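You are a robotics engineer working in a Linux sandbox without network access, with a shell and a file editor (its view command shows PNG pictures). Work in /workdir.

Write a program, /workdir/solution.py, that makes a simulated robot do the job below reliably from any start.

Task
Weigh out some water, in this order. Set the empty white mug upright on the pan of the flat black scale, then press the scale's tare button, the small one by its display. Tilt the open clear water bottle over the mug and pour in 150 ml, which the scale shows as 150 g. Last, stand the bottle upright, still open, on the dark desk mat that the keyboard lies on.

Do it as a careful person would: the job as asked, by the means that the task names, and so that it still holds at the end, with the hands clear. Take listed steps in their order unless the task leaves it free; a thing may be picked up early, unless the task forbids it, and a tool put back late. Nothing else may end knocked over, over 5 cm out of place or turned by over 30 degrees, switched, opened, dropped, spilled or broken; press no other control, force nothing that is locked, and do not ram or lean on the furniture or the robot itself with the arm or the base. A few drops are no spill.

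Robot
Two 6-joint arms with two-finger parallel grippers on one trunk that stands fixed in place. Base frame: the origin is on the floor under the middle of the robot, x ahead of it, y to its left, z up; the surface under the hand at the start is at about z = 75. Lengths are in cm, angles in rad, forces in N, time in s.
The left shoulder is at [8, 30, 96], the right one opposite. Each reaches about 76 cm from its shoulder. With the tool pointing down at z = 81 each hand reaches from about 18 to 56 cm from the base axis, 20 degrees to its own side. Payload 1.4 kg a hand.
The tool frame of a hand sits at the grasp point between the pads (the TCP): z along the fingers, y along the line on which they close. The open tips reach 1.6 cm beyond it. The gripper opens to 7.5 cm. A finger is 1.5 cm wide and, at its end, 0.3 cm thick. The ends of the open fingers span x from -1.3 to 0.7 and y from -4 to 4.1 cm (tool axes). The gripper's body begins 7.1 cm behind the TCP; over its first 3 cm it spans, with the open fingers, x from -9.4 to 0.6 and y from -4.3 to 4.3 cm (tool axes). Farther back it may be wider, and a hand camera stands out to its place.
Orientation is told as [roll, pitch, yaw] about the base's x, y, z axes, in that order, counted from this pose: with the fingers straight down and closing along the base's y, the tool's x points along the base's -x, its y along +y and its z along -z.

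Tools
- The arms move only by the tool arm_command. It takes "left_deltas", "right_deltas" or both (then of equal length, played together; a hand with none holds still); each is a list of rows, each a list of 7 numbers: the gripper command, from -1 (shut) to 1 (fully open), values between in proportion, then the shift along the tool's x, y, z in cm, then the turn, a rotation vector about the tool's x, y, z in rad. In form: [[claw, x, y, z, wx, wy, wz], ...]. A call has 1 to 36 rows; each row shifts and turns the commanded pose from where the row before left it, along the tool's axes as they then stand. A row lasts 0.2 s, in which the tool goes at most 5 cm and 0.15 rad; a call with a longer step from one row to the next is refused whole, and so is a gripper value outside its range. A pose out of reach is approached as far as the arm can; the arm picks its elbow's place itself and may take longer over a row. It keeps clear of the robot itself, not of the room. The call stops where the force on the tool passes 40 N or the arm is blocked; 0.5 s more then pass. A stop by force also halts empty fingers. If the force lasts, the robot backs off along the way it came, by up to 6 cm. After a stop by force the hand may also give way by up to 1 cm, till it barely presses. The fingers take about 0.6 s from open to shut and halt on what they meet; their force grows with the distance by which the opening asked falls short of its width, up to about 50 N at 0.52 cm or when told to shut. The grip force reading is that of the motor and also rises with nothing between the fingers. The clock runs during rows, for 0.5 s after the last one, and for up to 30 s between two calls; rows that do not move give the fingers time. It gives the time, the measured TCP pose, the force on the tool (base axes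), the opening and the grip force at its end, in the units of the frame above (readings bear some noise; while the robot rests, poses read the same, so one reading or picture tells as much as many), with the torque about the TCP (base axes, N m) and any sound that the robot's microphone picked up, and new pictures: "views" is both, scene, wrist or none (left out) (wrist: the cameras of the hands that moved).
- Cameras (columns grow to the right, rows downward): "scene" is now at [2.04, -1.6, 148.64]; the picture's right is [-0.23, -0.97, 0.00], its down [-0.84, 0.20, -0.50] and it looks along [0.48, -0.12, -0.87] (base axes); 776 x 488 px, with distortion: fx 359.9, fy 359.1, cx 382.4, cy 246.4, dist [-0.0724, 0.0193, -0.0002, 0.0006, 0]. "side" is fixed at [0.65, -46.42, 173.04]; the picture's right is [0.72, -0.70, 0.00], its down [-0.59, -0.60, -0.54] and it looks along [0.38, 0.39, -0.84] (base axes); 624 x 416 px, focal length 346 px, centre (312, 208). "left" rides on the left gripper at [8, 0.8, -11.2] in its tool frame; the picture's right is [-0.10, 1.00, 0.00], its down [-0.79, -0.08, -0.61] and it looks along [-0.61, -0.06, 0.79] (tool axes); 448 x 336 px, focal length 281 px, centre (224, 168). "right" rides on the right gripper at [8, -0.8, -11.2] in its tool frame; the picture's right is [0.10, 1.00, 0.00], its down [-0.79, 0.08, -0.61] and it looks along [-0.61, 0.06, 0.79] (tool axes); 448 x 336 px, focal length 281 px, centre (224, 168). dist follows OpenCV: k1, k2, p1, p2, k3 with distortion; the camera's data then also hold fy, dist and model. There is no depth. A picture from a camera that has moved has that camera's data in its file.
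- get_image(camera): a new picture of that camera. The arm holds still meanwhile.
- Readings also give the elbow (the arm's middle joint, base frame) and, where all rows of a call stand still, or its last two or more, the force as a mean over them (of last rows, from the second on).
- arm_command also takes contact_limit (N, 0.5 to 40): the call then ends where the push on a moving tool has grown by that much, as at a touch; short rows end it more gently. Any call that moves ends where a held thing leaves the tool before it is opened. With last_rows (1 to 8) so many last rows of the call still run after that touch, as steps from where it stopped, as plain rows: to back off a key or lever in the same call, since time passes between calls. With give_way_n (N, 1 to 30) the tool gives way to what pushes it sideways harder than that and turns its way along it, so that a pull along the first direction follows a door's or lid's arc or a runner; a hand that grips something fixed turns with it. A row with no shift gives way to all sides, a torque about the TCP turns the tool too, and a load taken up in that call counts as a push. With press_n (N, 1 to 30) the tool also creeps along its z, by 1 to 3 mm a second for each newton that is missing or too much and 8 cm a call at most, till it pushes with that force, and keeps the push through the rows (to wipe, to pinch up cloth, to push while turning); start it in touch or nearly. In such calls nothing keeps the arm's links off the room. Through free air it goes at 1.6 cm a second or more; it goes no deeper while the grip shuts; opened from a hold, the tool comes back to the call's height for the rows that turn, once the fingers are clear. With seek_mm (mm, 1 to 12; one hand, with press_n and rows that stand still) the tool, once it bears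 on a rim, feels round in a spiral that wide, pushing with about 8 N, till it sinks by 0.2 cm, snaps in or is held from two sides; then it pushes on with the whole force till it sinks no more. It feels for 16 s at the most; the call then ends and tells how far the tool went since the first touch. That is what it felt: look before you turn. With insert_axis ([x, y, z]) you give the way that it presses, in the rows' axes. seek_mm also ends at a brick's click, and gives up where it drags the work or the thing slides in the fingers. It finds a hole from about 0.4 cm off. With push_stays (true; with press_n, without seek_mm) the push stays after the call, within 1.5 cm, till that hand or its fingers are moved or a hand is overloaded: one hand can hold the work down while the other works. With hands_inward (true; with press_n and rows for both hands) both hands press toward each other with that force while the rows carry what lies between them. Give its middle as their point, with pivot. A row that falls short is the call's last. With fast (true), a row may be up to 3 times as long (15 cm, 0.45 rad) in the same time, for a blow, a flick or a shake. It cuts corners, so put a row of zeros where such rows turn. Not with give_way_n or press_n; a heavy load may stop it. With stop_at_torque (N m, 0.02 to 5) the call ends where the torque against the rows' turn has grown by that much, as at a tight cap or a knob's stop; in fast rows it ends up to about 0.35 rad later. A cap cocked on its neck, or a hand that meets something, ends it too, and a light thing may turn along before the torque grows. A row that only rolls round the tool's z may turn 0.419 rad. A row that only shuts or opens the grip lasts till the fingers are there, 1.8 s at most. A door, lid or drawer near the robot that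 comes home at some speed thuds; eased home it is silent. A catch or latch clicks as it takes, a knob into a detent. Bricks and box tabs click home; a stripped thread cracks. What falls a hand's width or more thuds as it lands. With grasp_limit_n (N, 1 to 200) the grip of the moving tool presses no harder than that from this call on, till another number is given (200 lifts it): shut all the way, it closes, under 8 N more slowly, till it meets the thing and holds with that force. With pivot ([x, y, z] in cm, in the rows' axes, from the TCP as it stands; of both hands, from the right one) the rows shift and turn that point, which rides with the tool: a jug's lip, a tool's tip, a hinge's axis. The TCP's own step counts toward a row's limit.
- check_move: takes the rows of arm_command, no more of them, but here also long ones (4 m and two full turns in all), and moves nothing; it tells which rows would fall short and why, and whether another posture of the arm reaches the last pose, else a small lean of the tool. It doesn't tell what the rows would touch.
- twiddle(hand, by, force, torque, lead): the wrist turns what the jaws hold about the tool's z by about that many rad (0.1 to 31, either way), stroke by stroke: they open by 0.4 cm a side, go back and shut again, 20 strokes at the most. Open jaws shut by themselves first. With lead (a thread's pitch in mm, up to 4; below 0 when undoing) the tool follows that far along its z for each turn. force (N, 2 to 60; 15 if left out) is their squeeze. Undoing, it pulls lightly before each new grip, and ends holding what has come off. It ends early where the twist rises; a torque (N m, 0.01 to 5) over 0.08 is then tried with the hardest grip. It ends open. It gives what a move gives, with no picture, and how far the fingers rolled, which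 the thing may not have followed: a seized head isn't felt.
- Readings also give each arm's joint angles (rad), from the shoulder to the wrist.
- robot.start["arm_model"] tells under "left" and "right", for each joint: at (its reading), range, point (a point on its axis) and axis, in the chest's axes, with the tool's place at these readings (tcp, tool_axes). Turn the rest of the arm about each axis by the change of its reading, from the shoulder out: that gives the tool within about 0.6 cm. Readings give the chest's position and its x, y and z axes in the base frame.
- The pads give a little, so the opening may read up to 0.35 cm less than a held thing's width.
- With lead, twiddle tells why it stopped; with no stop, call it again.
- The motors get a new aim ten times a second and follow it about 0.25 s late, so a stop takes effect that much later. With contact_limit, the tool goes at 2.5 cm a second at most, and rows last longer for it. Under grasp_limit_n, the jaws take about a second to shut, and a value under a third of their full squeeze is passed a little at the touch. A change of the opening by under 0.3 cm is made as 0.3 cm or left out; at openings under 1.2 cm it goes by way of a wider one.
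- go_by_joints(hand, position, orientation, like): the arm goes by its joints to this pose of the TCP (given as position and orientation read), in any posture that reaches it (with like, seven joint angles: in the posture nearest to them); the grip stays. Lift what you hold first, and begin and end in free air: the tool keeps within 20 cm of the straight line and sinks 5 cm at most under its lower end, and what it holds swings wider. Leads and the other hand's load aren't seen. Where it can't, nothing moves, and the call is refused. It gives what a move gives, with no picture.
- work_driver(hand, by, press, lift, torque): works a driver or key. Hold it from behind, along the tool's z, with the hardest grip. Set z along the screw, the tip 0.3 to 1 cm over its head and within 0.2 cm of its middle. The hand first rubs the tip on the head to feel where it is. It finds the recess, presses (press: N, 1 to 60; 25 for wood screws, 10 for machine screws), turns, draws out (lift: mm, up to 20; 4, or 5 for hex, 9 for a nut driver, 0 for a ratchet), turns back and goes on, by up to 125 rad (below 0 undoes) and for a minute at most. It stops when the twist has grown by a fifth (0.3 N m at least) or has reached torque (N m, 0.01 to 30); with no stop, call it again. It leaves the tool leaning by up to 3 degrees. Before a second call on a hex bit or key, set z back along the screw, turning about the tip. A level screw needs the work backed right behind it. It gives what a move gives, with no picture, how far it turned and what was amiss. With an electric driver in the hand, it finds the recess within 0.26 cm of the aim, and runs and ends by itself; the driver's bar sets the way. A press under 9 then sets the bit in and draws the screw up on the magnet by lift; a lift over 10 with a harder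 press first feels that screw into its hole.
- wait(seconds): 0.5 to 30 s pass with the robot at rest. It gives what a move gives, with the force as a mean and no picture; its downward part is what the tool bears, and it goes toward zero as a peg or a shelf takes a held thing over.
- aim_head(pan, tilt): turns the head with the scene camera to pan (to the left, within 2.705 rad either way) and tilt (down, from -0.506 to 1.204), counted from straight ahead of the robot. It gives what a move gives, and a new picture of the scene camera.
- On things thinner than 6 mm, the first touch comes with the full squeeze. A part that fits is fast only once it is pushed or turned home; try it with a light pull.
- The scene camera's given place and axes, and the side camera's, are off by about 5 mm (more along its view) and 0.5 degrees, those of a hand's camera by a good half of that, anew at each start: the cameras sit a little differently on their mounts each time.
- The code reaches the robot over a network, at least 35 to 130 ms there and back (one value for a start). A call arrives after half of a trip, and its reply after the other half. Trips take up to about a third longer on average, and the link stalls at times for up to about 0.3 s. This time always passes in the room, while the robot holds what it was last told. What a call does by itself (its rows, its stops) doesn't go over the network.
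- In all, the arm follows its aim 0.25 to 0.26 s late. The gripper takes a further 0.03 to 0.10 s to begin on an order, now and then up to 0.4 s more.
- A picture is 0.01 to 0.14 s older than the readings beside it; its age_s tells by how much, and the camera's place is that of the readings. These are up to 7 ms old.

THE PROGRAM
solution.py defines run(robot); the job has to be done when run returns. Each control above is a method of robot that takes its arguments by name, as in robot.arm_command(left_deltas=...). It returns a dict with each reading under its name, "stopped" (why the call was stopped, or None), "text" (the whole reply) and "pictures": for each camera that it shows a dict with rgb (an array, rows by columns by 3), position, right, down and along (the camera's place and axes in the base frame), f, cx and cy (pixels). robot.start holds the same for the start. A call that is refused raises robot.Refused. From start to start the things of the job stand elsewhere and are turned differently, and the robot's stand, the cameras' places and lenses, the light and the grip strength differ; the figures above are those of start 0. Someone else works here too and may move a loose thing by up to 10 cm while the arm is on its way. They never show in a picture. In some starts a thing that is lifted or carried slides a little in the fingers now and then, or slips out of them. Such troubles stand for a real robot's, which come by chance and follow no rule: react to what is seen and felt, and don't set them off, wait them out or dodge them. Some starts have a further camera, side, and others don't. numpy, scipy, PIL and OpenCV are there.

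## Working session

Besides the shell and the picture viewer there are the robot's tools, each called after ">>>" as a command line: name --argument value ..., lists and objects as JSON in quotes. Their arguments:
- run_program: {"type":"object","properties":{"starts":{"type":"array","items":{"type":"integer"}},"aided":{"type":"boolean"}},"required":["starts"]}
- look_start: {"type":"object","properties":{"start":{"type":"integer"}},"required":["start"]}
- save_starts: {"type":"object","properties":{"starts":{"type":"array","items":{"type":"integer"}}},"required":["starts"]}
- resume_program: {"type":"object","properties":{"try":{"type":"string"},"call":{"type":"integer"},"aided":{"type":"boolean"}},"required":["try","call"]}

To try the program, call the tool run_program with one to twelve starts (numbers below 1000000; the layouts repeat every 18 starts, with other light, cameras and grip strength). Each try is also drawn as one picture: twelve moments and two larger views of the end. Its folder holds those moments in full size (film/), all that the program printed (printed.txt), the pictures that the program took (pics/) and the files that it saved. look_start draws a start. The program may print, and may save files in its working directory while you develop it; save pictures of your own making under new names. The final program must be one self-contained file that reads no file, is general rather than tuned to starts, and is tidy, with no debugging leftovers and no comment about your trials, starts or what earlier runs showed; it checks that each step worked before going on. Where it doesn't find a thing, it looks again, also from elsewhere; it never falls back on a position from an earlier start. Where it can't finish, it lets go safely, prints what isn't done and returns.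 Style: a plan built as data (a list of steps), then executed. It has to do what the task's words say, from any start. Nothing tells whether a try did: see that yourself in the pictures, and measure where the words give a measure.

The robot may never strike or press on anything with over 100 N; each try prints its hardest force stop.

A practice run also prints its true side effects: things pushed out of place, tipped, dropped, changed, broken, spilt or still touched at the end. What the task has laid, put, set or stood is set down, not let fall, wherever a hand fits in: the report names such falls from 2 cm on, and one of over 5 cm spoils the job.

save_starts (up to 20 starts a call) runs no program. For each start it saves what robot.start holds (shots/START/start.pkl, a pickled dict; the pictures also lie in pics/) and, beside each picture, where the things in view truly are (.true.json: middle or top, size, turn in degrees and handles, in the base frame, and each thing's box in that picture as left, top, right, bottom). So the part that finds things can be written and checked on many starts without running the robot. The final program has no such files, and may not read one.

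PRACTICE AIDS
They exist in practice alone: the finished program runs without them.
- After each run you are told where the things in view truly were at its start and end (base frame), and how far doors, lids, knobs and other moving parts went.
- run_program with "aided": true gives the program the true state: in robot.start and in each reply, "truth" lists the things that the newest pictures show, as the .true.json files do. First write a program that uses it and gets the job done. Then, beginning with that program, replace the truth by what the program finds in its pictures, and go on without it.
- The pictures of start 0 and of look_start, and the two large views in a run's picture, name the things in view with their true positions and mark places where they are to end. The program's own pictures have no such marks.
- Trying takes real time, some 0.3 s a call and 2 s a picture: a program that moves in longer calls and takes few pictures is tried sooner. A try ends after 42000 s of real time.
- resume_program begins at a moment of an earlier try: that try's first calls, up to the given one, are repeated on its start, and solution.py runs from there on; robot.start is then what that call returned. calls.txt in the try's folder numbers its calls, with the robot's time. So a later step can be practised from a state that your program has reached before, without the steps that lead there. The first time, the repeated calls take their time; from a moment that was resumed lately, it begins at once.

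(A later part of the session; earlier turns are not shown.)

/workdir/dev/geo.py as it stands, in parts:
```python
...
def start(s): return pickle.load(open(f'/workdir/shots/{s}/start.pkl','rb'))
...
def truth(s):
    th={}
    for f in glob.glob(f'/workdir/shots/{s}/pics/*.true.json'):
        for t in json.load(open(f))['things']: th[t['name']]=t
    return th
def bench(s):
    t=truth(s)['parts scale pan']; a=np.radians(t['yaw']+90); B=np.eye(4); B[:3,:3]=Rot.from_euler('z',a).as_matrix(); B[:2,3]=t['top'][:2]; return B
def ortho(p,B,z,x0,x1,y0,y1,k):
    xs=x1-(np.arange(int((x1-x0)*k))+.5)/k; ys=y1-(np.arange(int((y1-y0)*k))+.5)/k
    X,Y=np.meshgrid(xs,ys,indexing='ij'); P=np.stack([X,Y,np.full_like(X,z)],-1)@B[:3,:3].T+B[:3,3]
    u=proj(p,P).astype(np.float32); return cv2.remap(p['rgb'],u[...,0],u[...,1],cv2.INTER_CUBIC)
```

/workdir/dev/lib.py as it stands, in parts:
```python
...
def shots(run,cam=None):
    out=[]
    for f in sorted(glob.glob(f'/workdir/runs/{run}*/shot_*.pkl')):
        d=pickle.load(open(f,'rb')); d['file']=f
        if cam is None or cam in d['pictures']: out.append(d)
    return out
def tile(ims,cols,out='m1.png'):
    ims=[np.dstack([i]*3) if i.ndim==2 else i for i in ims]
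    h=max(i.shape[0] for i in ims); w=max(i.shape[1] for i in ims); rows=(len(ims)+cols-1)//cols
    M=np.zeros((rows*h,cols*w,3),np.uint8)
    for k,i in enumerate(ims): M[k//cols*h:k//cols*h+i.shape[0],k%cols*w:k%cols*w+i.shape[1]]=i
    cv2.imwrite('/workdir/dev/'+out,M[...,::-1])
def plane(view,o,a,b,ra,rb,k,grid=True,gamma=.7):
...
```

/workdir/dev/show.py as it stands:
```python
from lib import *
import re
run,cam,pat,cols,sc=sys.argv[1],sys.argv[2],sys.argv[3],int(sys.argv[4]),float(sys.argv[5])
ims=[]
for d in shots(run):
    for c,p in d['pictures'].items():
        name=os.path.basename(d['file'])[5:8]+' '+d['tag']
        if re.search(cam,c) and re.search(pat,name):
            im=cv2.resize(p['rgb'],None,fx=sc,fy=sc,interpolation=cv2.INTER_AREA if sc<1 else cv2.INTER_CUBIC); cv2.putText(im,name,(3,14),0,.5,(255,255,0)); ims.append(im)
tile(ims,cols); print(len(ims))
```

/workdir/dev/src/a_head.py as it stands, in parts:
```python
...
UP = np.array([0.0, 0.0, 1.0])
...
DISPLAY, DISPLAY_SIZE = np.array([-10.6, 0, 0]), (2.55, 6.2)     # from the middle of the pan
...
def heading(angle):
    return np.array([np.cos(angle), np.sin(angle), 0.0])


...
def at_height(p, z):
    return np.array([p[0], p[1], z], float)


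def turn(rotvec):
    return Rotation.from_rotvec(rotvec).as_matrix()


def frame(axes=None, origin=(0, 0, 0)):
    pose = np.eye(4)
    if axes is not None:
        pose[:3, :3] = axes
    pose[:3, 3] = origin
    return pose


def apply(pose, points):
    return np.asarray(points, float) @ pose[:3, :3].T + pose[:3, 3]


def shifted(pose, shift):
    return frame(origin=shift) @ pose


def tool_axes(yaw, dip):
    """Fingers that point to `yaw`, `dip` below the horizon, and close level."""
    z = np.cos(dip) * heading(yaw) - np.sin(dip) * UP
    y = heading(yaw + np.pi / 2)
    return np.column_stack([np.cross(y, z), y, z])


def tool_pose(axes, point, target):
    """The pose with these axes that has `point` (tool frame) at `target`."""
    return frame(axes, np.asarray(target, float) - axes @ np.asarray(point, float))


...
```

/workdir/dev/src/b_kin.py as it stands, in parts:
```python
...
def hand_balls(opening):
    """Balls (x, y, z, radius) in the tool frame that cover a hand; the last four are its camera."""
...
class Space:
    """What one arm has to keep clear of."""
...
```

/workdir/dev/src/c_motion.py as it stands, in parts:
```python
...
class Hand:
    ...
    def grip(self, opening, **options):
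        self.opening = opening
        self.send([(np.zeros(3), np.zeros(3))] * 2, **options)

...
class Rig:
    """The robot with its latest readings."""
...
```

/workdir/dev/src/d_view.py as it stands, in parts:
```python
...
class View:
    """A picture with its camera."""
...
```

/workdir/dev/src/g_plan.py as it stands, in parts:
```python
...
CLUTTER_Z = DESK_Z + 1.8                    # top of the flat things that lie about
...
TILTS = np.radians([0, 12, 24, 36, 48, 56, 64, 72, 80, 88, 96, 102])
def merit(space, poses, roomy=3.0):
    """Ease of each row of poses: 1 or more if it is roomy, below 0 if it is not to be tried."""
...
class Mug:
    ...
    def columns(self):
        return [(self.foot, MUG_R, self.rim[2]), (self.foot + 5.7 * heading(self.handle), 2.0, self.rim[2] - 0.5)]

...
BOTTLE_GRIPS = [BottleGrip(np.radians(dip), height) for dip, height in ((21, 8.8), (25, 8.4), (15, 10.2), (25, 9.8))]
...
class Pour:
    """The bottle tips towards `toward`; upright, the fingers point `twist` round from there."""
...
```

View /workdir/runs/008_start1/film.png

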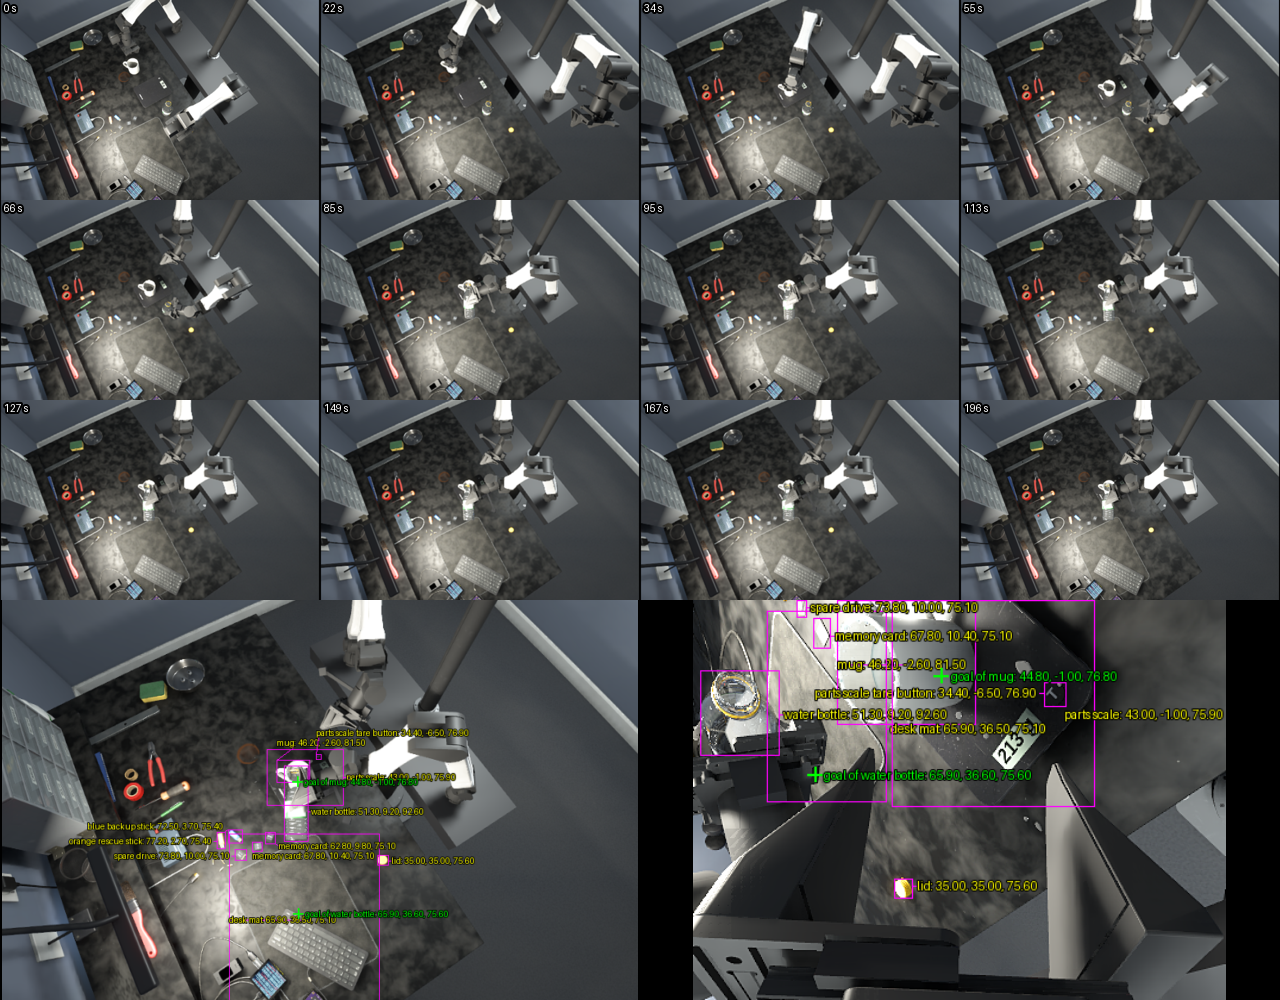

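```bash
cd /workdir/dev; cat > t2.py <<'E'
from lib import *
S=shots('008','right'); scale=frame(None,(44.8,-1,76.8)); ims=[]
for d in S:
    v=View(d['pictures']['right']); im=plane(v,apply(scale,DISPLAY),np.array([0,-1.,0]),np.array([-1.,0,0]),(-5,5),(-3.2,3.2),14,False,1)
    cv2.putText(im,f"{d['tag'][4:]} {d['pictures']['right'].get('time_s',d['time_s']):.1f}",(3,12),0,.45,(255,255,0)); ims.append(im)
tile(ims,10); print(len(ims)); print({k:v for k,v in S[3]['pictures']['right'].items() if k!='rgb'}); print(S[3]['text'][:600]); print(S[3].get('taken'))
E
python3 t2.py; head -30 ../runs/008_start1/calls.txt; tail -5 ../runs/008_start1/calls.txt
```

```text
78
{'position': array([ 26.23, -18.02, 102.65]), 'right': array([-0.67, -0.37, -0.65]), 'down': array([-0.7 ,  0.6 ,  0.38]), 'along': array([ 0.25,  0.71, -0.66]), 'f': 281.2, 'cx': 224.0, 'cy': 168.0, 'age_s': 0.096}
taken

1 2.2 s arm_command
2 4.4 s arm_command
3 7.8 s arm_command
4 11.4 s arm_command
5 11.5 s get_image
6 11.6 s get_image
7 16.2 s arm_command
8 16.5 s get_image
9 17.9 s arm_command
10 18.7 s arm_command
11 18.8 s get_image
12 20.3 s arm_command
13 20.4 s get_image
14 21.8 s arm_command
15 21.9 s get_image
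16 23.5 s arm_command
17 24.7 s arm_command
18 24.8 s get_image
19 28.3 s arm_command
20 29.1 s arm_command
21 29.2 s get_image
22 30.9 s arm_command
23 32.0 s arm_command
24 32.1 s get_image
25 33.9 s arm_command
26 34.0 s get_image
27 38.1 s arm_command
28 38.9 s arm_command
29 39.0 s get_image
30 40.6 s arm_command
245 183.9 s wait
246 183.9 s get_image
247 185.0 s wait
248 195.6 s wait
249 195.7 s get_image
```

View /workdir/dev/m1.png

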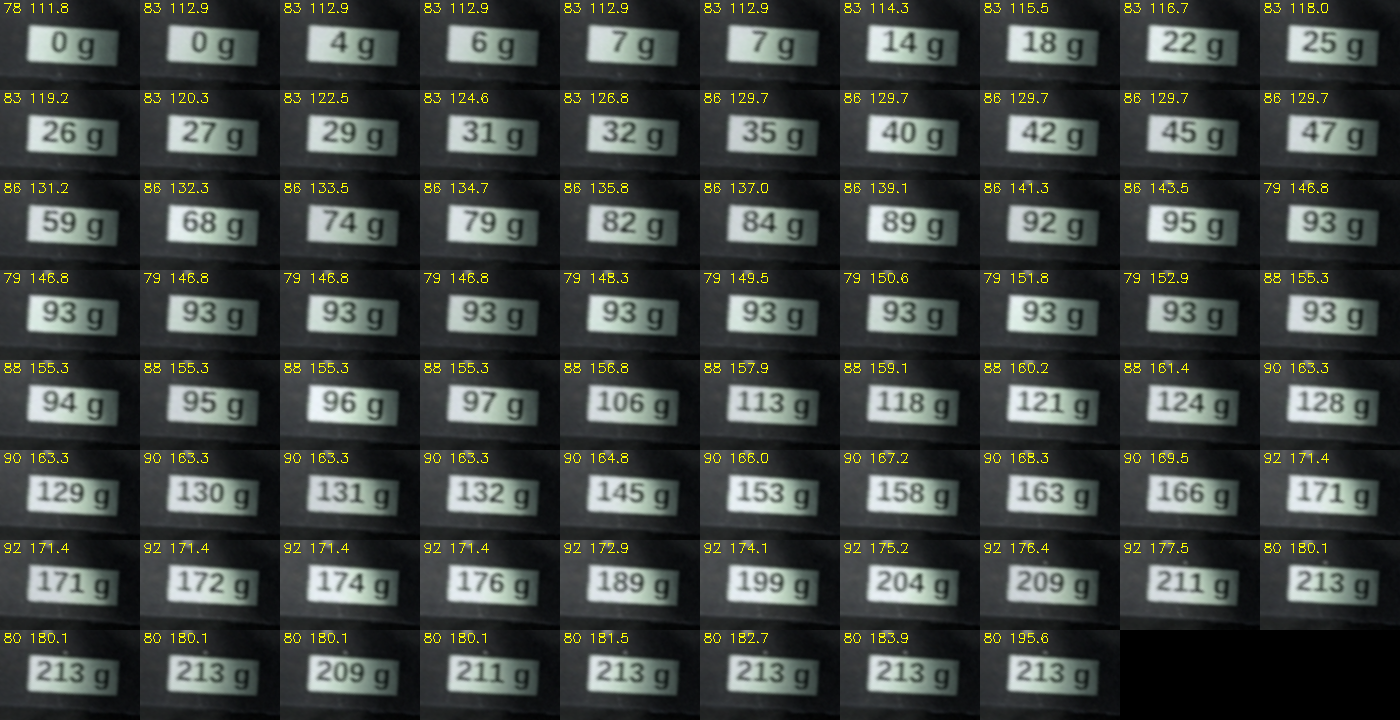

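View /workdir/dev/m1.png

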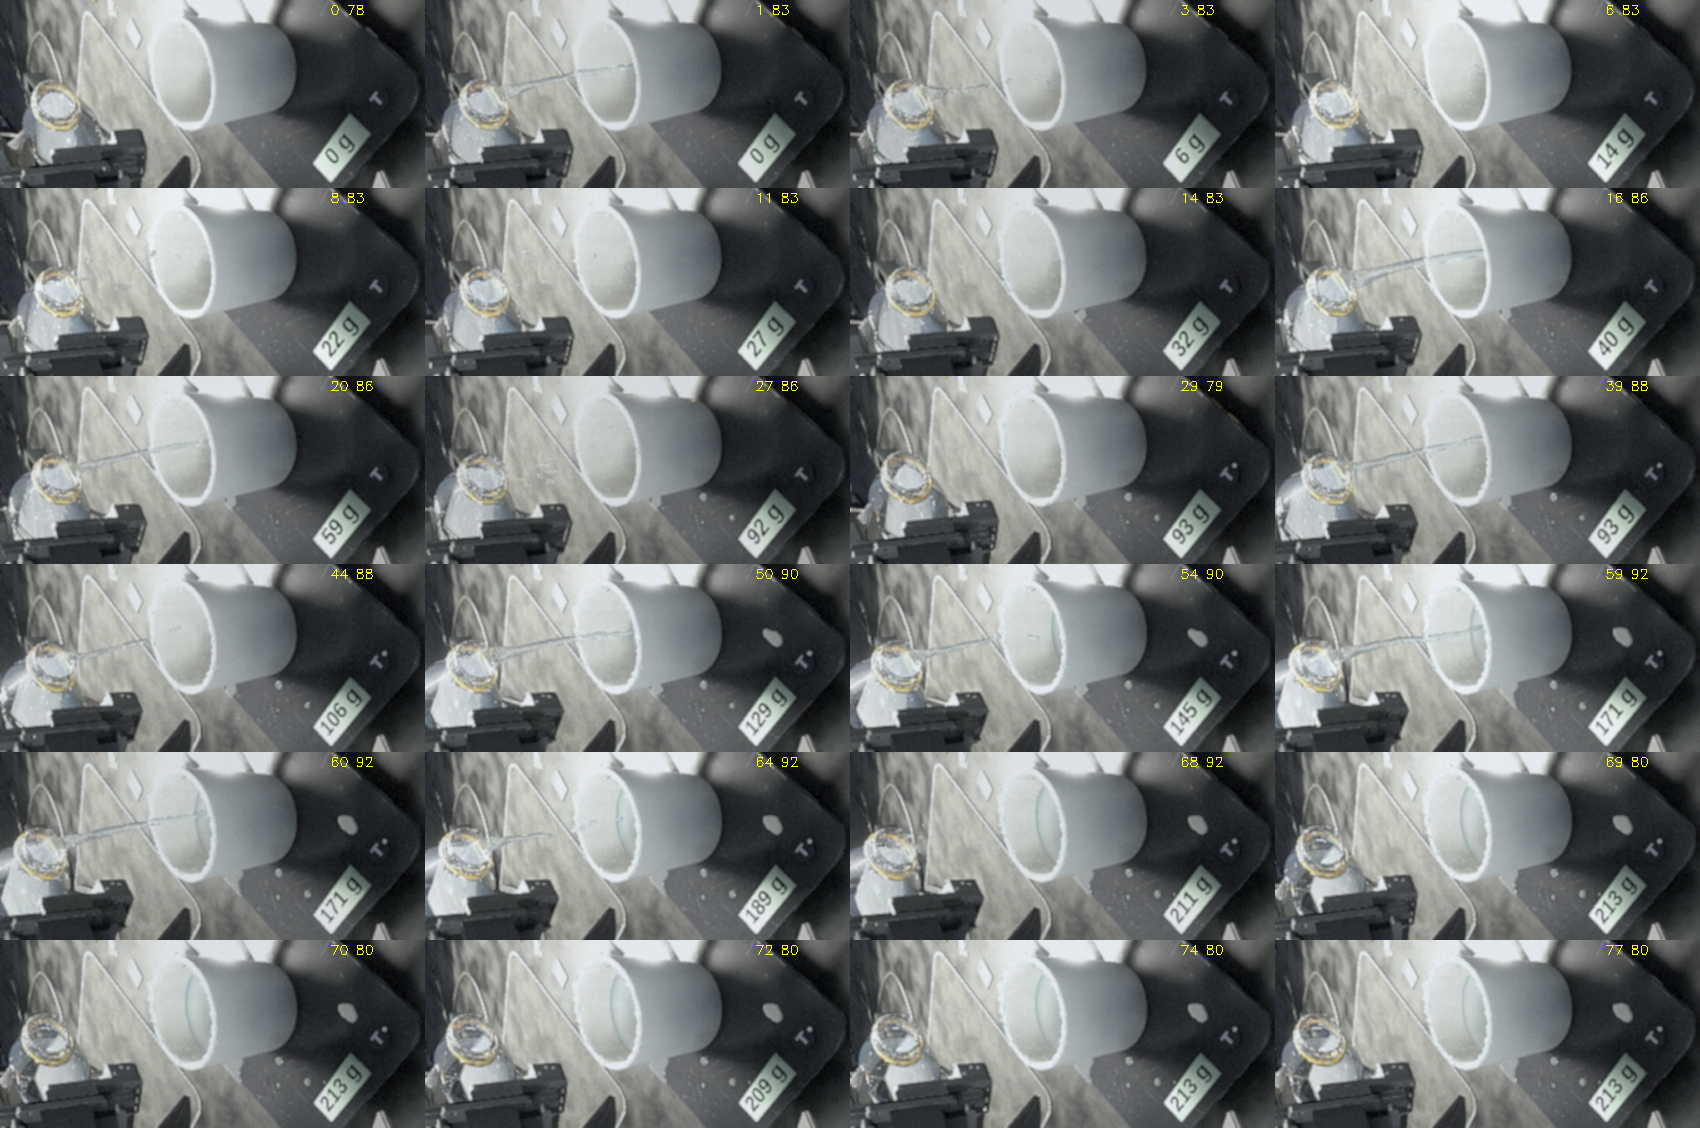

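```bash
cd /workdir/dev; cat geo.py mock.py; cat > t3.py <<'E'
from lib import *
st=geo.start(1); class_=type('F',(),{'start':st}); rig=Rig(class_); L=rig.hands['left']
print(L.arm.low,L.arm.high,L.arm.tcp,L.arm.upper,L.arm.fore,L.arm.neck,L.arm.offset,L.arm.base)
for tw in (0,15,30,45,60,75,90):
    p=Pour(BOTTLE_GRIPS[0],-2.0,np.radians(tw)); print(tw,p.mouths[:,2])
for s in range(18):
    T={t['name']:t for t in geo.truth(s).values()} if isinstance(geo.truth(s),dict) else {t['name']:t for t in geo.truth(s)}
    print(s,[np.array(T[n]['centre'][:2]) for n in('parts scale pan','mug','water bottle') if n in T])
E
python3 t3.py
```

```text
import pickle, numpy as np, cv2
from scipy.spatial.transform import Rotation as Rot
R0=np.diag([-1.,1,-1])
def pose(r,h):
    T=np.eye(4); T[:3,:3]=Rot.from_euler('xyz',r[h+'_orientation']).as_matrix()@R0; T[:3,3]=r[h+'_position']; return T
def proj(p,X):
    X=np.asarray(X,float); d=X-p['position']; x=d@p['right']/(d@p['along']); y=d@p['down']/(d@p['along'])
    if 'dist' in p:
        k1,k2,p1,p2,k3=p['dist']; r2=x*x+y*y; g=1+k1*r2+k2*r2*r2
        x,y=x*g+2*p1*x*y+p2*(r2+2*x*x), y*g+p1*(r2+2*y*y)+2*p2*x*y
    return np.stack([p['f']*x+p['cx'],p.get('fy',p['f'])*y+p['cy']],-1)
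def start(s): return pickle.load(open(f'/workdir/shots/{s}/start.pkl','rb'))
import json, glob
def truth(s):
    th={}
    for f in glob.glob(f'/workdir/shots/{s}/pics/*.true.json'):
        for t in json.load(open(f))['things']: th[t['name']]=t
    return th
def bench(s):
    t=truth(s)['parts scale pan']; a=np.radians(t['yaw']+90); B=np.eye(4); B[:3,:3]=Rot.from_euler('z',a).as_matrix(); B[:2,3]=t['top'][:2]; return B
def ortho(p,B,z,x0,x1,y0,y1,k):
    xs=x1-(np.arange(int((x1-x0)*k))+.5)/k; ys=y1-(np.arange(int((y1-y0)*k))+.5)/k
    X,Y=np.meshgrid(xs,ys,indexing='ij'); P=np.stack([X,Y,np.full_like(X,z)],-1)@B[:3,:3].T+B[:3,3]
    u=proj(p,P).astype(np.float32); return cv2.remap(p['rgb'],u[...,0],u[...,1],cv2.INTER_CUBIC)
# kinematic stand-in for the robot: catches coding and planning faults before a real try
import sys, os, importlib.util, numpy as np, geo
from scipy.spatial.transform import Rotation as Rot
class Mock:
    class Refused(Exception): pass
    def __init__(s,n):
        s.start=geo.start(n); s.start['truth']=list(geo.truth(n).values()); s.T={h:geo.pose(s.start,h) for h in('left','right')}; s.w={'left':7.5,'right':7.5}; s.t=0; s.n=0
    def reply(s):
        r={'stopped':None,'text':'','time_s':s.t}; s.n+=1
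        for h,T in s.T.items():
            r[h+'_position']=list(T[:3,3]); r[h+'_orientation']=list(Rot.from_matrix(T[:3,:3]@geo.R0).as_euler('xyz')); r[h+'_gripper_width']=s.w[h]
        return r
    def arm_command(s,**k):
        for h in s.T:
            for row in k.get(h+'_deltas',[]):
                assert np.linalg.norm(row[1:4])<=5 and np.linalg.norm(row[4:])<=.15*(3 if k.get('fast') else 1),row
                D=np.eye(4); D[:3,:3]=Rot.from_rotvec(row[4:]).as_matrix(); D[:3,3]=row[1:4]; s.T[h]=s.T[h]@D; s.w[h]=(row[0]+1)*3.75; s.t+=.2
        s.t+=.6; return s.reply()
    def wait(s,seconds): s.t+=seconds; return s.reply()
    def get_image(s,camera): return {'stopped':None,'text':'','pictures':{camera:s.start['pictures'][camera]}}
if __name__=='__main__':
    os.makedirs('/tmp/mock',exist_ok=True); os.chdir('/tmp/mock')
    spec=importlib.util.spec_from_file_location('solution','/workdir/solution.py'); m=importlib.util.module_from_spec(spec); sys.modules['solution']=m; spec.loader.exec_module(m)
    for n in map(int,sys.argv[1:]):
        r=Mock(n); m.run(r); print(n,'calls',r.n,'t',round(r.t))
[-2.3  -1.54  0.03 -1.54 -1.54 -2.06] [2.3  2.06 3.05 1.54 1.54 2.06] [ 4.4   0.   16.63] 26.399321960989834 25.23108598534753 7.394062161612497 2.000048 [ 5.99 30.02 95.99]
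0 [14.2  13.8  12.64 10.74  9.35  7.92  6.79  5.68  4.74  4.05  3.46  3.18]
15 [14.2  13.8  12.64 10.74  9.35  7.92  6.79  5.68  4.74  4.05  3.46  3.18]
30 [14.2  13.8  12.64 10.74  9.35  7.92  6.79  5.68  4.74  4.05  3.46  3.18]
45 [14.2  13.8  12.64 10.74  9.35  7.92  6.79  5.68  4.74  4.05  3.58  3.28]
60 [14.2  13.8  12.64 10.74  9.64  8.    7.17  6.38  5.78  5.41  4.99  4.63]
75 [14.2  13.8  12.64 10.93 10.65  9.3   8.16  7.56  6.94  6.64  6.23  5.84]
90 [14.2  13.8  12.64 11.46 11.08  9.91  9.02  8.33  7.7   7.47  7.12  6.75]Traceback (most recent call last):
  File "/workdir/dev/t3.py", line 8, in <module>
    print(s,[np.array(T[n]['centre'][:2]) for n in('parts scale pan','mug','water bottle') if n in T])
                      ~~~~^^^^^^^^^^
KeyError: 'centre'
```

```bash
cd /workdir/dev; cat > t3.py <<'E'
from lib import *
import json
def layout(s):
    T=geo.truth(s); t=T['parts scale pan']; scale=frame(turn(UP*np.radians(t['yaw']+90)),t['top'])
    def c(n): x=T[n]; return np.array(x.get('centre',x.get('middle',x.get('top'))))
    return scale,Mug(at_height(c('mug'),75),np.radians(T['mug']['yaw'])),at_height(c('water bottle'),75)
@dataclass
class G2(BottleGrip):
    flip: int=0
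    def ax(self,yaw): return tool_axes(yaw,self.dip)@turn(UP*np.pi*self.flip)
    def point(self,h): return np.array([0,0,-self.depth])+self.ax(0)[2]*(h-self.height)
    def pose(self,foot,yaw): return tool_pose(self.ax(yaw),self.point(0),foot)
class P2(Pour):
    def axes(self,tilt): return turn(tilt*heading(self.toward+np.pi/2))@self.grip.ax(self.toward+self.twist)
if __name__=='__main__':
  for s in (1,4,10):
    st=geo.start(s); rig=Rig(type('F',(),{'start':st})); L=rig.hands['left']; scale,mug,bot=layout(s); m=Mug(scale[:3,3],0.)
    print('start',s,scale[:3,3],bot)
    for g in (G2(np.radians(21),8.8),G2(np.radians(20),9.5,flip=1),G2(np.radians(28),9.,flip=1)):
        sp=Space(L.arm,g.shape,m.columns[:1],floor=CLUTTER_Z); tow=np.arange(-180,180,15)
        print(' grip',g); print('   tw '+''.join(f'{t:5d}' for t in tow))
        for tw in (-110,-90,-70,-45,-20,0,20,35,45,60,75,90,110):
            O=[P2(g,np.radians(t),np.radians(tw)) for t in tow]
            v=merit(sp,[[o.pose(m.rim,t) for t in TILTS] for o in O],1.8)
            if (v>0).any(): print(f'  {tw:4d}'+''.join(f'{x:5.1f}' if x>0 else '    .' for x in v),O[0].mouths[8:10,2])
        sp=Space(L.arm,hand_balls(7.5),mug.columns,floor=75)
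        v=merit(sp,[[shifted(g.pose(bot,np.radians(y)),b*(.3*UP-heading(np.radians(y)))) for b in(0,4,7.5)] for y in tow],2.5); print('  pick'+''.join(f'{x:5.1f}' if x>0 else '    .' for x in v))
E
python3 t3.py
```

```text
start 1 [44.8 -1.  76.8] [42.4 16.8 75. ]
 grip G2(dip=np.float64(0.3665191429188092), height=8.8, depth=0.3, flip=0)
   tw  -180 -165 -150 -135 -120 -105  -90  -75  -60  -45  -30  -15    0   15   30   45   60   75   90  105  120  135  150  165
   -90    .    .    .    .    .    .    .    .    .    .    .    .    .    .    .    .  0.1  0.4  0.8  1.0    .    .    .    . [7.7  7.47]
   -70    .    .    .    .    .    .    .    .    .    .    .    .  0.3  1.0  1.0  1.0  0.7  0.3    .    .    .    .    .    . [6.6  6.27]
   -45    .    .    .    .    .    .    .    .    .    .    .    .  1.0  1.0  1.0  1.0  0.5    .    .    .    .    .    .    . [4.74 4.05]
   -20    .    .    .    .    .    .    .    .    .    .    .    .    .  1.0  1.0  0.9    .    .    .    .    .    .    .    . [4.74 4.05]
    20    .    .    .    .  0.9  1.0  0.8    .    .    .    .    .    .    .    .    .    .    .    .    .    .    .    .    . [4.74 4.05]
    35    .    .    .  0.7  1.0  1.0  1.0  0.5    .    .    .    .    .    .    .    .    .    .    .    .    .    .    .    . [4.74 4.05]
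    45    .    .    .  0.7  1.0  1.0  1.0  1.0    .    .    .    .    .    .    .    .    .    .    .    .    .    .    .    . [4.74 4.05]
    60    .    .  0.0  0.7  1.0  1.0  1.0  1.0    .    .    .    .    .    .    .    .    .    .    .    .    .    .    .    . [5.78 5.41]
    75    .  0.3  0.6  0.8  1.0  1.0  0.9    .    .    .    .    .    .    .    .    .    .    .    .    .    .    .    .    . [6.94 6.64]
    90  1.0  0.8  0.4  0.1    .    .    .    .    .    .    .    .    .    .    .    .    .    .    .    .    .    .    .    . [7.7  7.47]
  pick    .    .    .    .    .    .    .  0.9  1.0  0.7    .    .  0.4  1.0  1.0  0.3    .    .    .    .    .    .    .    .
 grip G2(dip=np.float64(0.3490658503988659), height=9.5, depth=0.3, flip=1)
   tw  -180 -165 -150 -135 -120 -105  -90  -75  -60  -45  -30  -15    0   15   30   45   60   75   90  105  120  135  150  165
   -70    .    .    .    .    .    .    .    .    .    .    .    .    .    .    .    .    .    .  0.7    .    .    .    .    . [4.74 4.05]
   -45    .    .    .    .    .    .    .    .    .    .    .    .    .    .    .    .  0.6    .    .    .    .    .    .    . [4.74 4.05]
   -20    .    .    .    .    .    .    .    .    .    .    .    .    .    .  0.1  0.9    .    .    .    .    .    .    .    . [4.74 4.05]
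    20    .    .    .    .  0.9    .    .    .    .    .    .    .    .    .    .    .    .    .    .    .    .    .    .    . [4.74 4.05]
    35    .    .    .  0.8    .    .    .    .    .    .    .    .    .    .    .    .    .    .    .    .    .    .    .    . [4.74 4.05]
    45    .    .    .  0.1    .    .    .    .    .    .    .    .    .    .    .    .    .    .    .    .    .    .    .    . [4.74 4.05]
  pick    .    .    .    .    .    .  0.8    .    .    .    .    .    .    .    .  0.8    .    .    .    .    .    .    .    .
 grip G2(dip=np.float64(0.4886921905584123), height=9.0, depth=0.3, flip=1)
   tw  -180 -165 -150 -135 -120 -105  -90  -75  -60  -45  -30  -15    0   15   30   45   60   75   90  105  120  135  150  165
   -70    .    .    .    .    .    .    .    .    .    .    .    .    .    .    .    .    .    .  1.0    .    .    .    .    . [4.74 4.05]
   -45    .    .    .    .    .    .    .    .    .    .    .    .    .    .    .    .  0.9    .    .    .    .    .    .    . [4.74 4.05]
   -20    .    .    .    .    .    .    .    .    .    .    .    .    .    .  0.5  1.0    .    .    .    .    .    .    .    . [4.74 4.05]
    20    .    .    .    .  1.0  0.1    .    .    .    .    .    .    .    .    .    .    .    .    .    .    .    .    .    . [4.74 4.05]
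    35    .    .    .  1.0    .    .    .    .    .    .    .    .    .    .    .    .    .    .    .    .    .    .    .    . [4.74 4.05]
    45    .    .    .  0.6    .    .    .    .    .    .    .    .    .    .    .    .    .    .    .    .    .    .    .    . [4.74 4.05]
    60    .    .  0.2    .    .    .    .    .    .    .    .    .    .    .    .    .    .    .    .    .    .    .    .    . [4.74 4.05]
  pick    .    .    .    .    .    .  1.0  0.3    .    .    .    .    .    .    .  1.0  0.2    .    .    .    .    .    .    .
start 4 [49.8 -6.  76.8] [49.4 15.1 75. ]
 grip G2(dip=np.float64(0.3665191429188092), height=8.8, depth=0.3, flip=0)
   tw  -180 -165 -150 -135 -120 -105  -90  -75  -60  -45  -30  -15    0   15   30   45   60   75   90  105  120  135  150  165
  -110    .    .    .    .    .    .    .    .    .    .    .    .    .    .    .    .    .    .    .  0.1    .    .    .    . [8.76 8.03]
   -90    .    .    .    .    .    .    .    .    .    .    .    .    .  0.4  0.7  0.9  1.0  1.0  1.0    .    .    .    .    . [7.7  7.47]
   -70    .    .    .    .    .    .    .    .    .    .    .    .  0.3  1.0  1.0  1.0  0.7  0.3    .    .    .    .    .    . [6.6  6.27]
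   -45    .    .    .    .    .    .    .    .    .    .    .    .  0.5  1.0  1.0  1.0  0.5    .    .    .    .    .    .    . [4.74 4.05]
    20    .    .    .    .  0.3    .    .    .    .    .    .    .    .    .    .    .    .    .    .    .    .    .    .    . [4.74 4.05]
    35    .    .    .    .  1.0  1.0  1.0    .    .    .    .    .    .    .    .    .    .    .    .    .    .    .    .    . [4.74 4.05]
    45    .    .    .  0.8  1.0  1.0  1.0    .    .    .    .    .    .    .    .    .    .    .    .    .    .    .    .    . [4.74 4.05]
    60    .    .  0.1  0.7  1.0  1.0  1.0  0.8    .    .    .    .    .    .    .    .    .    .    .    .    .    .    .    . [5.78 5.41]
    75    .    .  0.6  0.9  1.0  1.0  0.9    .    .    .    .    .    .    .    .    .    .    .    .    .    .    .    .    . [6.94 6.64]
    90    .  1.0  1.0  1.0  0.8  0.7  0.3    .    .    .    .    .    .    .    .    .    .    .    .    .    .    .    .    . [7.7  7.47]
   110  0.0    .    .    .    .    .    .    .    .    .    .    .    .    .    .    .    .    .    .    .    .    .    .    . [8.76 8.03]
  pick    .    .    .    .    .    .  0.2  1.0  1.0  1.0  1.0  1.0  1.0  1.0  1.0  0.9    .    .    .    .    .    .    .    .
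 grip G2(dip=np.float64(0.3490658503988659), height=9.5, depth=0.3, flip=1)
   tw  -180 -165 -150 -135 -120 -105  -90  -75  -60  -45  -30  -15    0   15   30   45   60   75   90  105  120  135  150  165
    20    .    .    .    .  0.2    .    .    .    .    .    .    .    .    .    .    .    .    .    .    .    .    .    .    . [4.74 4.05]
  pick    .    .    .    .    .    .  0.6    .    .    .    .    .    .    .    .  0.8    .    .    .    .    .    .    .    .
 grip G2(dip=np.float64(0.4886921905584123), height=9.0, depth=0.3, flip=1)
   tw  -180 -165 -150 -135 -120 -105  -90  -75  -60  -45  -30  -15    0   15   30   45   60   75   90  105  120  135  150  165
   -45    .    .    .    .    .    .    .    .    .    .    .    .    .    .    .    .  0.4    .    .    .    .    .    .    . [4.74 4.05]
    20    .    .    .    .  0.1    .    .    .    .    .    .    .    .    .    .    .    .    .    .    .    .    .    .    . [4.74 4.05]
  pick    .    .    .    .    .    .  1.0    .    .    .    .    .    .    .    .  1.0    .    .    .    .    .    .    .    .
start 10 [39.5 31.  76.8] [17. 51. 75.]
 grip G2(dip=np.float64(0.3665191429188092), height=8.8, depth=0.3, flip=0)
   tw  -180 -165 -150 -135 -120 -105  -90  -75  -60  -45  -30  -15    0   15   30   45   60   75   90  105  120  135  150  165
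   -70    .    .    .    .    .    .    .    .    .    .    .    .    .    .    .    .    .  0.4  0.4  0.4  0.0    .    .    . [6.6  6.27]
   -45    .    .    .    .    .    .    .    .    .    .    .    .    .    .    .    .  0.5  1.0  1.0  0.0    .    .    .    . [4.74 4.05]
   -20    .    .    .    .    .    .    .    .    .    .    .    .    .    .    .  0.3  1.0  0.6    .    .    .    .    .    . [4.74 4.05]
     0    .    .    .    .    .    .    .    .    .  0.7    .    .    .    .    .  0.6    .    .    .    .    .    .    .    . [4.74 4.05]
    20    .    .    .    .    .    .    .  0.0  1.0  0.4    .    .    .    .    .    .    .    .    .    .    .    .    .    . [4.74 4.05]
    35    .    .    .    .    .    .  0.6  1.0  1.0    .    .    .    .    .    .    .    .    .    .    .    .    .    .    . [4.74 4.05]
    45    .    .    .    .    .    .  0.9  1.0  0.7    .    .    .    .    .    .    .    .    .    .    .    .    .    .    . [4.74 4.05]
    60    .    .    .    .    .  0.0  0.8  0.9  0.1    .    .    .    .    .    .    .    .    .    .    .    .    .    .    . [5.78 5.41]
    75    .    .    .    .  0.2  0.5  0.3  0.2    .    .    .    .    .    .    .    .    .    .    .    .    .    .    .    . [6.94 6.64]
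  pick    .    .    .    .    .    .    .    .    .    .    .    .    .    .    .    .    .    .    .    .    .    .    .    .
 grip G2(dip=np.float64(0.3490658503988659), height=9.5, depth=0.3, flip=1)
   tw  -180 -165 -150 -135 -120 -105  -90  -75  -60  -45  -30  -15    0   15   30   45   60   75   90  105  120  135  150  165
   -70    .    .    .    .    .    .    .    .    .    .    .    .    .    .    .    .    .    .    .    .  0.9  1.0    .    . [4.74 4.05]
   -45    .    .    .    .    .    .    .    .    .    .    .    .    .    .    .    .    .    .  0.8  1.0    .    .    .    . [4.74 4.05]
   -20    .    .    .    .    .    .    .    .    .    .    .    .    .    .    .    .  0.2  1.0  0.1    .    .    .    .    . [4.74 4.05]
     0    .    .    .    .    .    .    .    .  0.6    .    .    .    .    .    .    .  0.2    .    .    .    .    .    .    . [4.74 4.05]
    20    .    .    .    .    .    .    .  1.0  0.7    .    .    .    .    .    .    .    .    .    .    .    .    .    .    . [4.74 4.05]
    35    .    .    .    .    .    .  1.0  0.8    .    .    .    .    .    .    .    .    .    .    .    .    .    .    .    . [4.74 4.05]
    45    .    .    .    .    .  1.0  0.9    .    .    .    .    .    .    .    .    .    .    .    .    .    .    .    .    . [4.74 4.05]
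    60    .    .    .    .  1.0  0.8    .    .    .    .    .    .    .    .    .    .    .    .    .    .    .    .    .    . [4.74 4.05]
    75    .    .    .  0.9  0.7    .    .    .    .    .    .    .    .    .    .    .    .    .    .    .    .    .    .    . [4.74 4.05]
  pick    .    .    .    .    .    .    .    .    .    .    .  0.4  0.3    .    .    .    .    .    .    .    .    .    .    .
 grip G2(dip=np.float64(0.4886921905584123), height=9.0, depth=0.3, flip=1)
   tw  -180 -165 -150 -135 -120 -105  -90  -75  -60  -45  -30  -15    0   15   30   45   60   75   90  105  120  135  150  165
   -70    .    .    .    .    .    .    .    .    .    .    .    .    .    .    .    .    .    .    .    .  1.0  1.0  0.2    . [4.74 4.05]
   -45    .    .    .    .    .    .    .    .    .    .    .    .    .    .    .    .    .    .  1.0  1.0  0.4    .    .    . [4.74 4.05]
   -20    .    .    .    .    .    .    .    .    .    .    .    .    .    .    .    .    .  1.0  1.0    .    .    .    .    . [4.74 4.05]
     0    .    .    .    .    .    .    .  0.1  0.1    .    .    .    .    .    .    .    .  0.5    .    .    .    .    .    . [4.74 4.05]
    20    .    .    .    .    .    .  0.5  1.0  0.1    .    .    .    .    .    .    .    .    .    .    .    .    .    .    . [4.74 4.05]
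    35    .    .    .    .    .  0.6  1.0  1.0    .    .    .    .    .    .    .    .    .    .    .    .    .    .    .    . [4.74 4.05]
    45    .    .    .    .    .  1.0  1.0  0.3    .    .    .    .    .    .    .    .    .    .    .    .    .    .    .    . [4.74 4.05]
    60    .    .    .  0.2  1.0  1.0    .    .    .    .    .    .    .    .    .    .    .    .    .    .    .    .    .    . [4.74 4.05]
    75    .    .  0.7  1.0  0.9    .    .    .    .    .    .    .    .    .    .    .    .    .    .    .    .    .    .    . [4.74 4.05]
  pick    .    .    .    .    .    .    .    .    .    .  0.0  0.8  0.3    .    .    .    .    .    .    .    .    .  0.3    .
```

```bash
cd /workdir/dev; python3 show.py 007 'left|right' 'mug7|mug4|muglift|mugput|btn5|btn1|watch|bot7|bot4|bot2|botlift|ready|stood' 4 .9
```

```text
18
```

View /workdir/dev/m1.png

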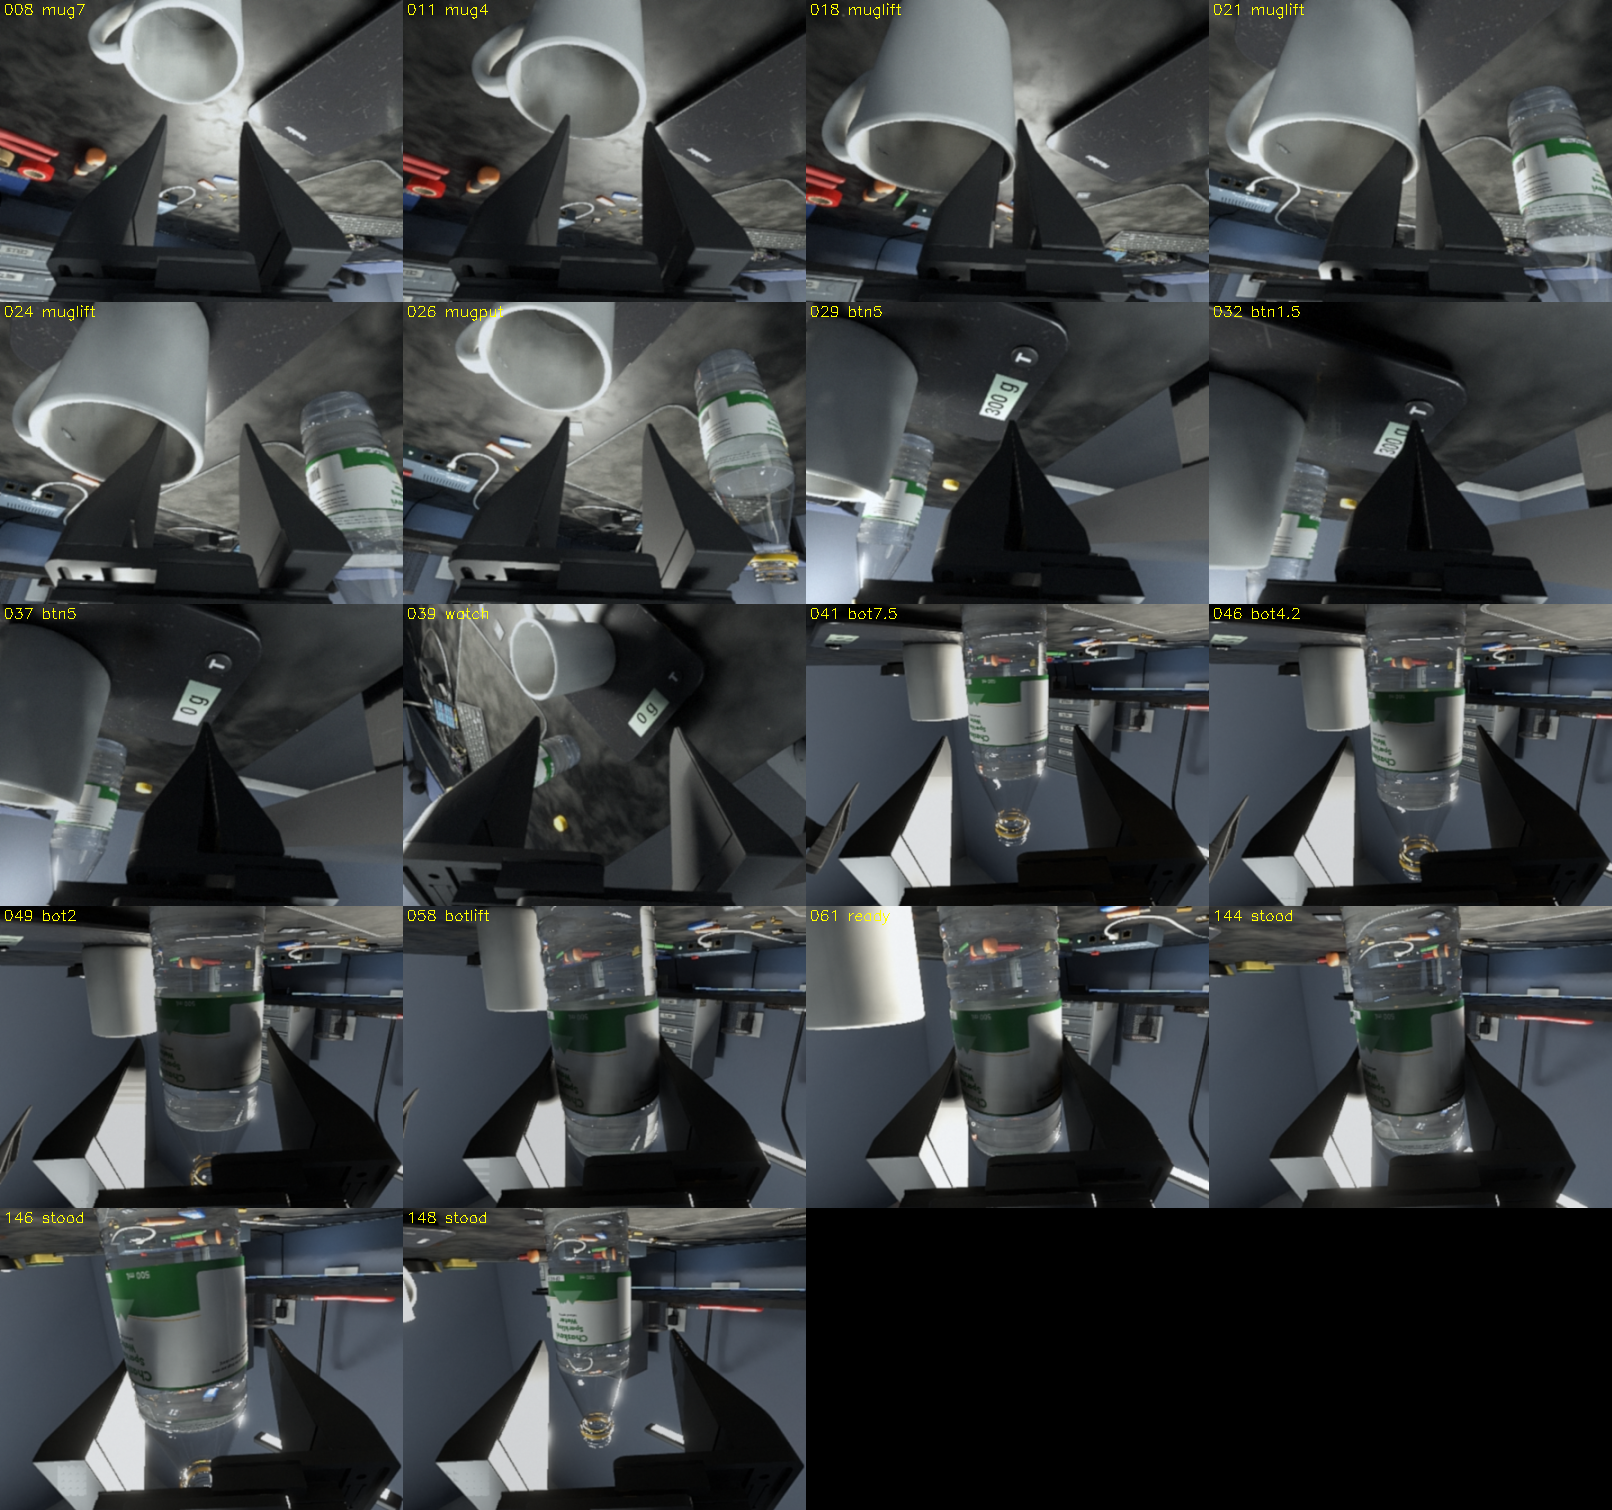

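```bash
cd /workdir/dev; cat > t4.py <<'E'
from lib import *
ims=[]
for s in map(int,sys.argv[1:]):
    st=geo.start(s)
    for c in('scene','side'):
        im=geo.ortho(st['pictures'][c],geo.bench(s),76.5,-30,45,-45,60,3.8); im=(255*(im/255.)**.8).astype(np.uint8); cv2.putText(im,f'{s} {c}',(3,14),0,.5,(255,255,0)); ims.append(im)
tile(ims,4)
E
python3 t4.py 0 2 3 5 7 10 13 16
```

```text
(no output)
```

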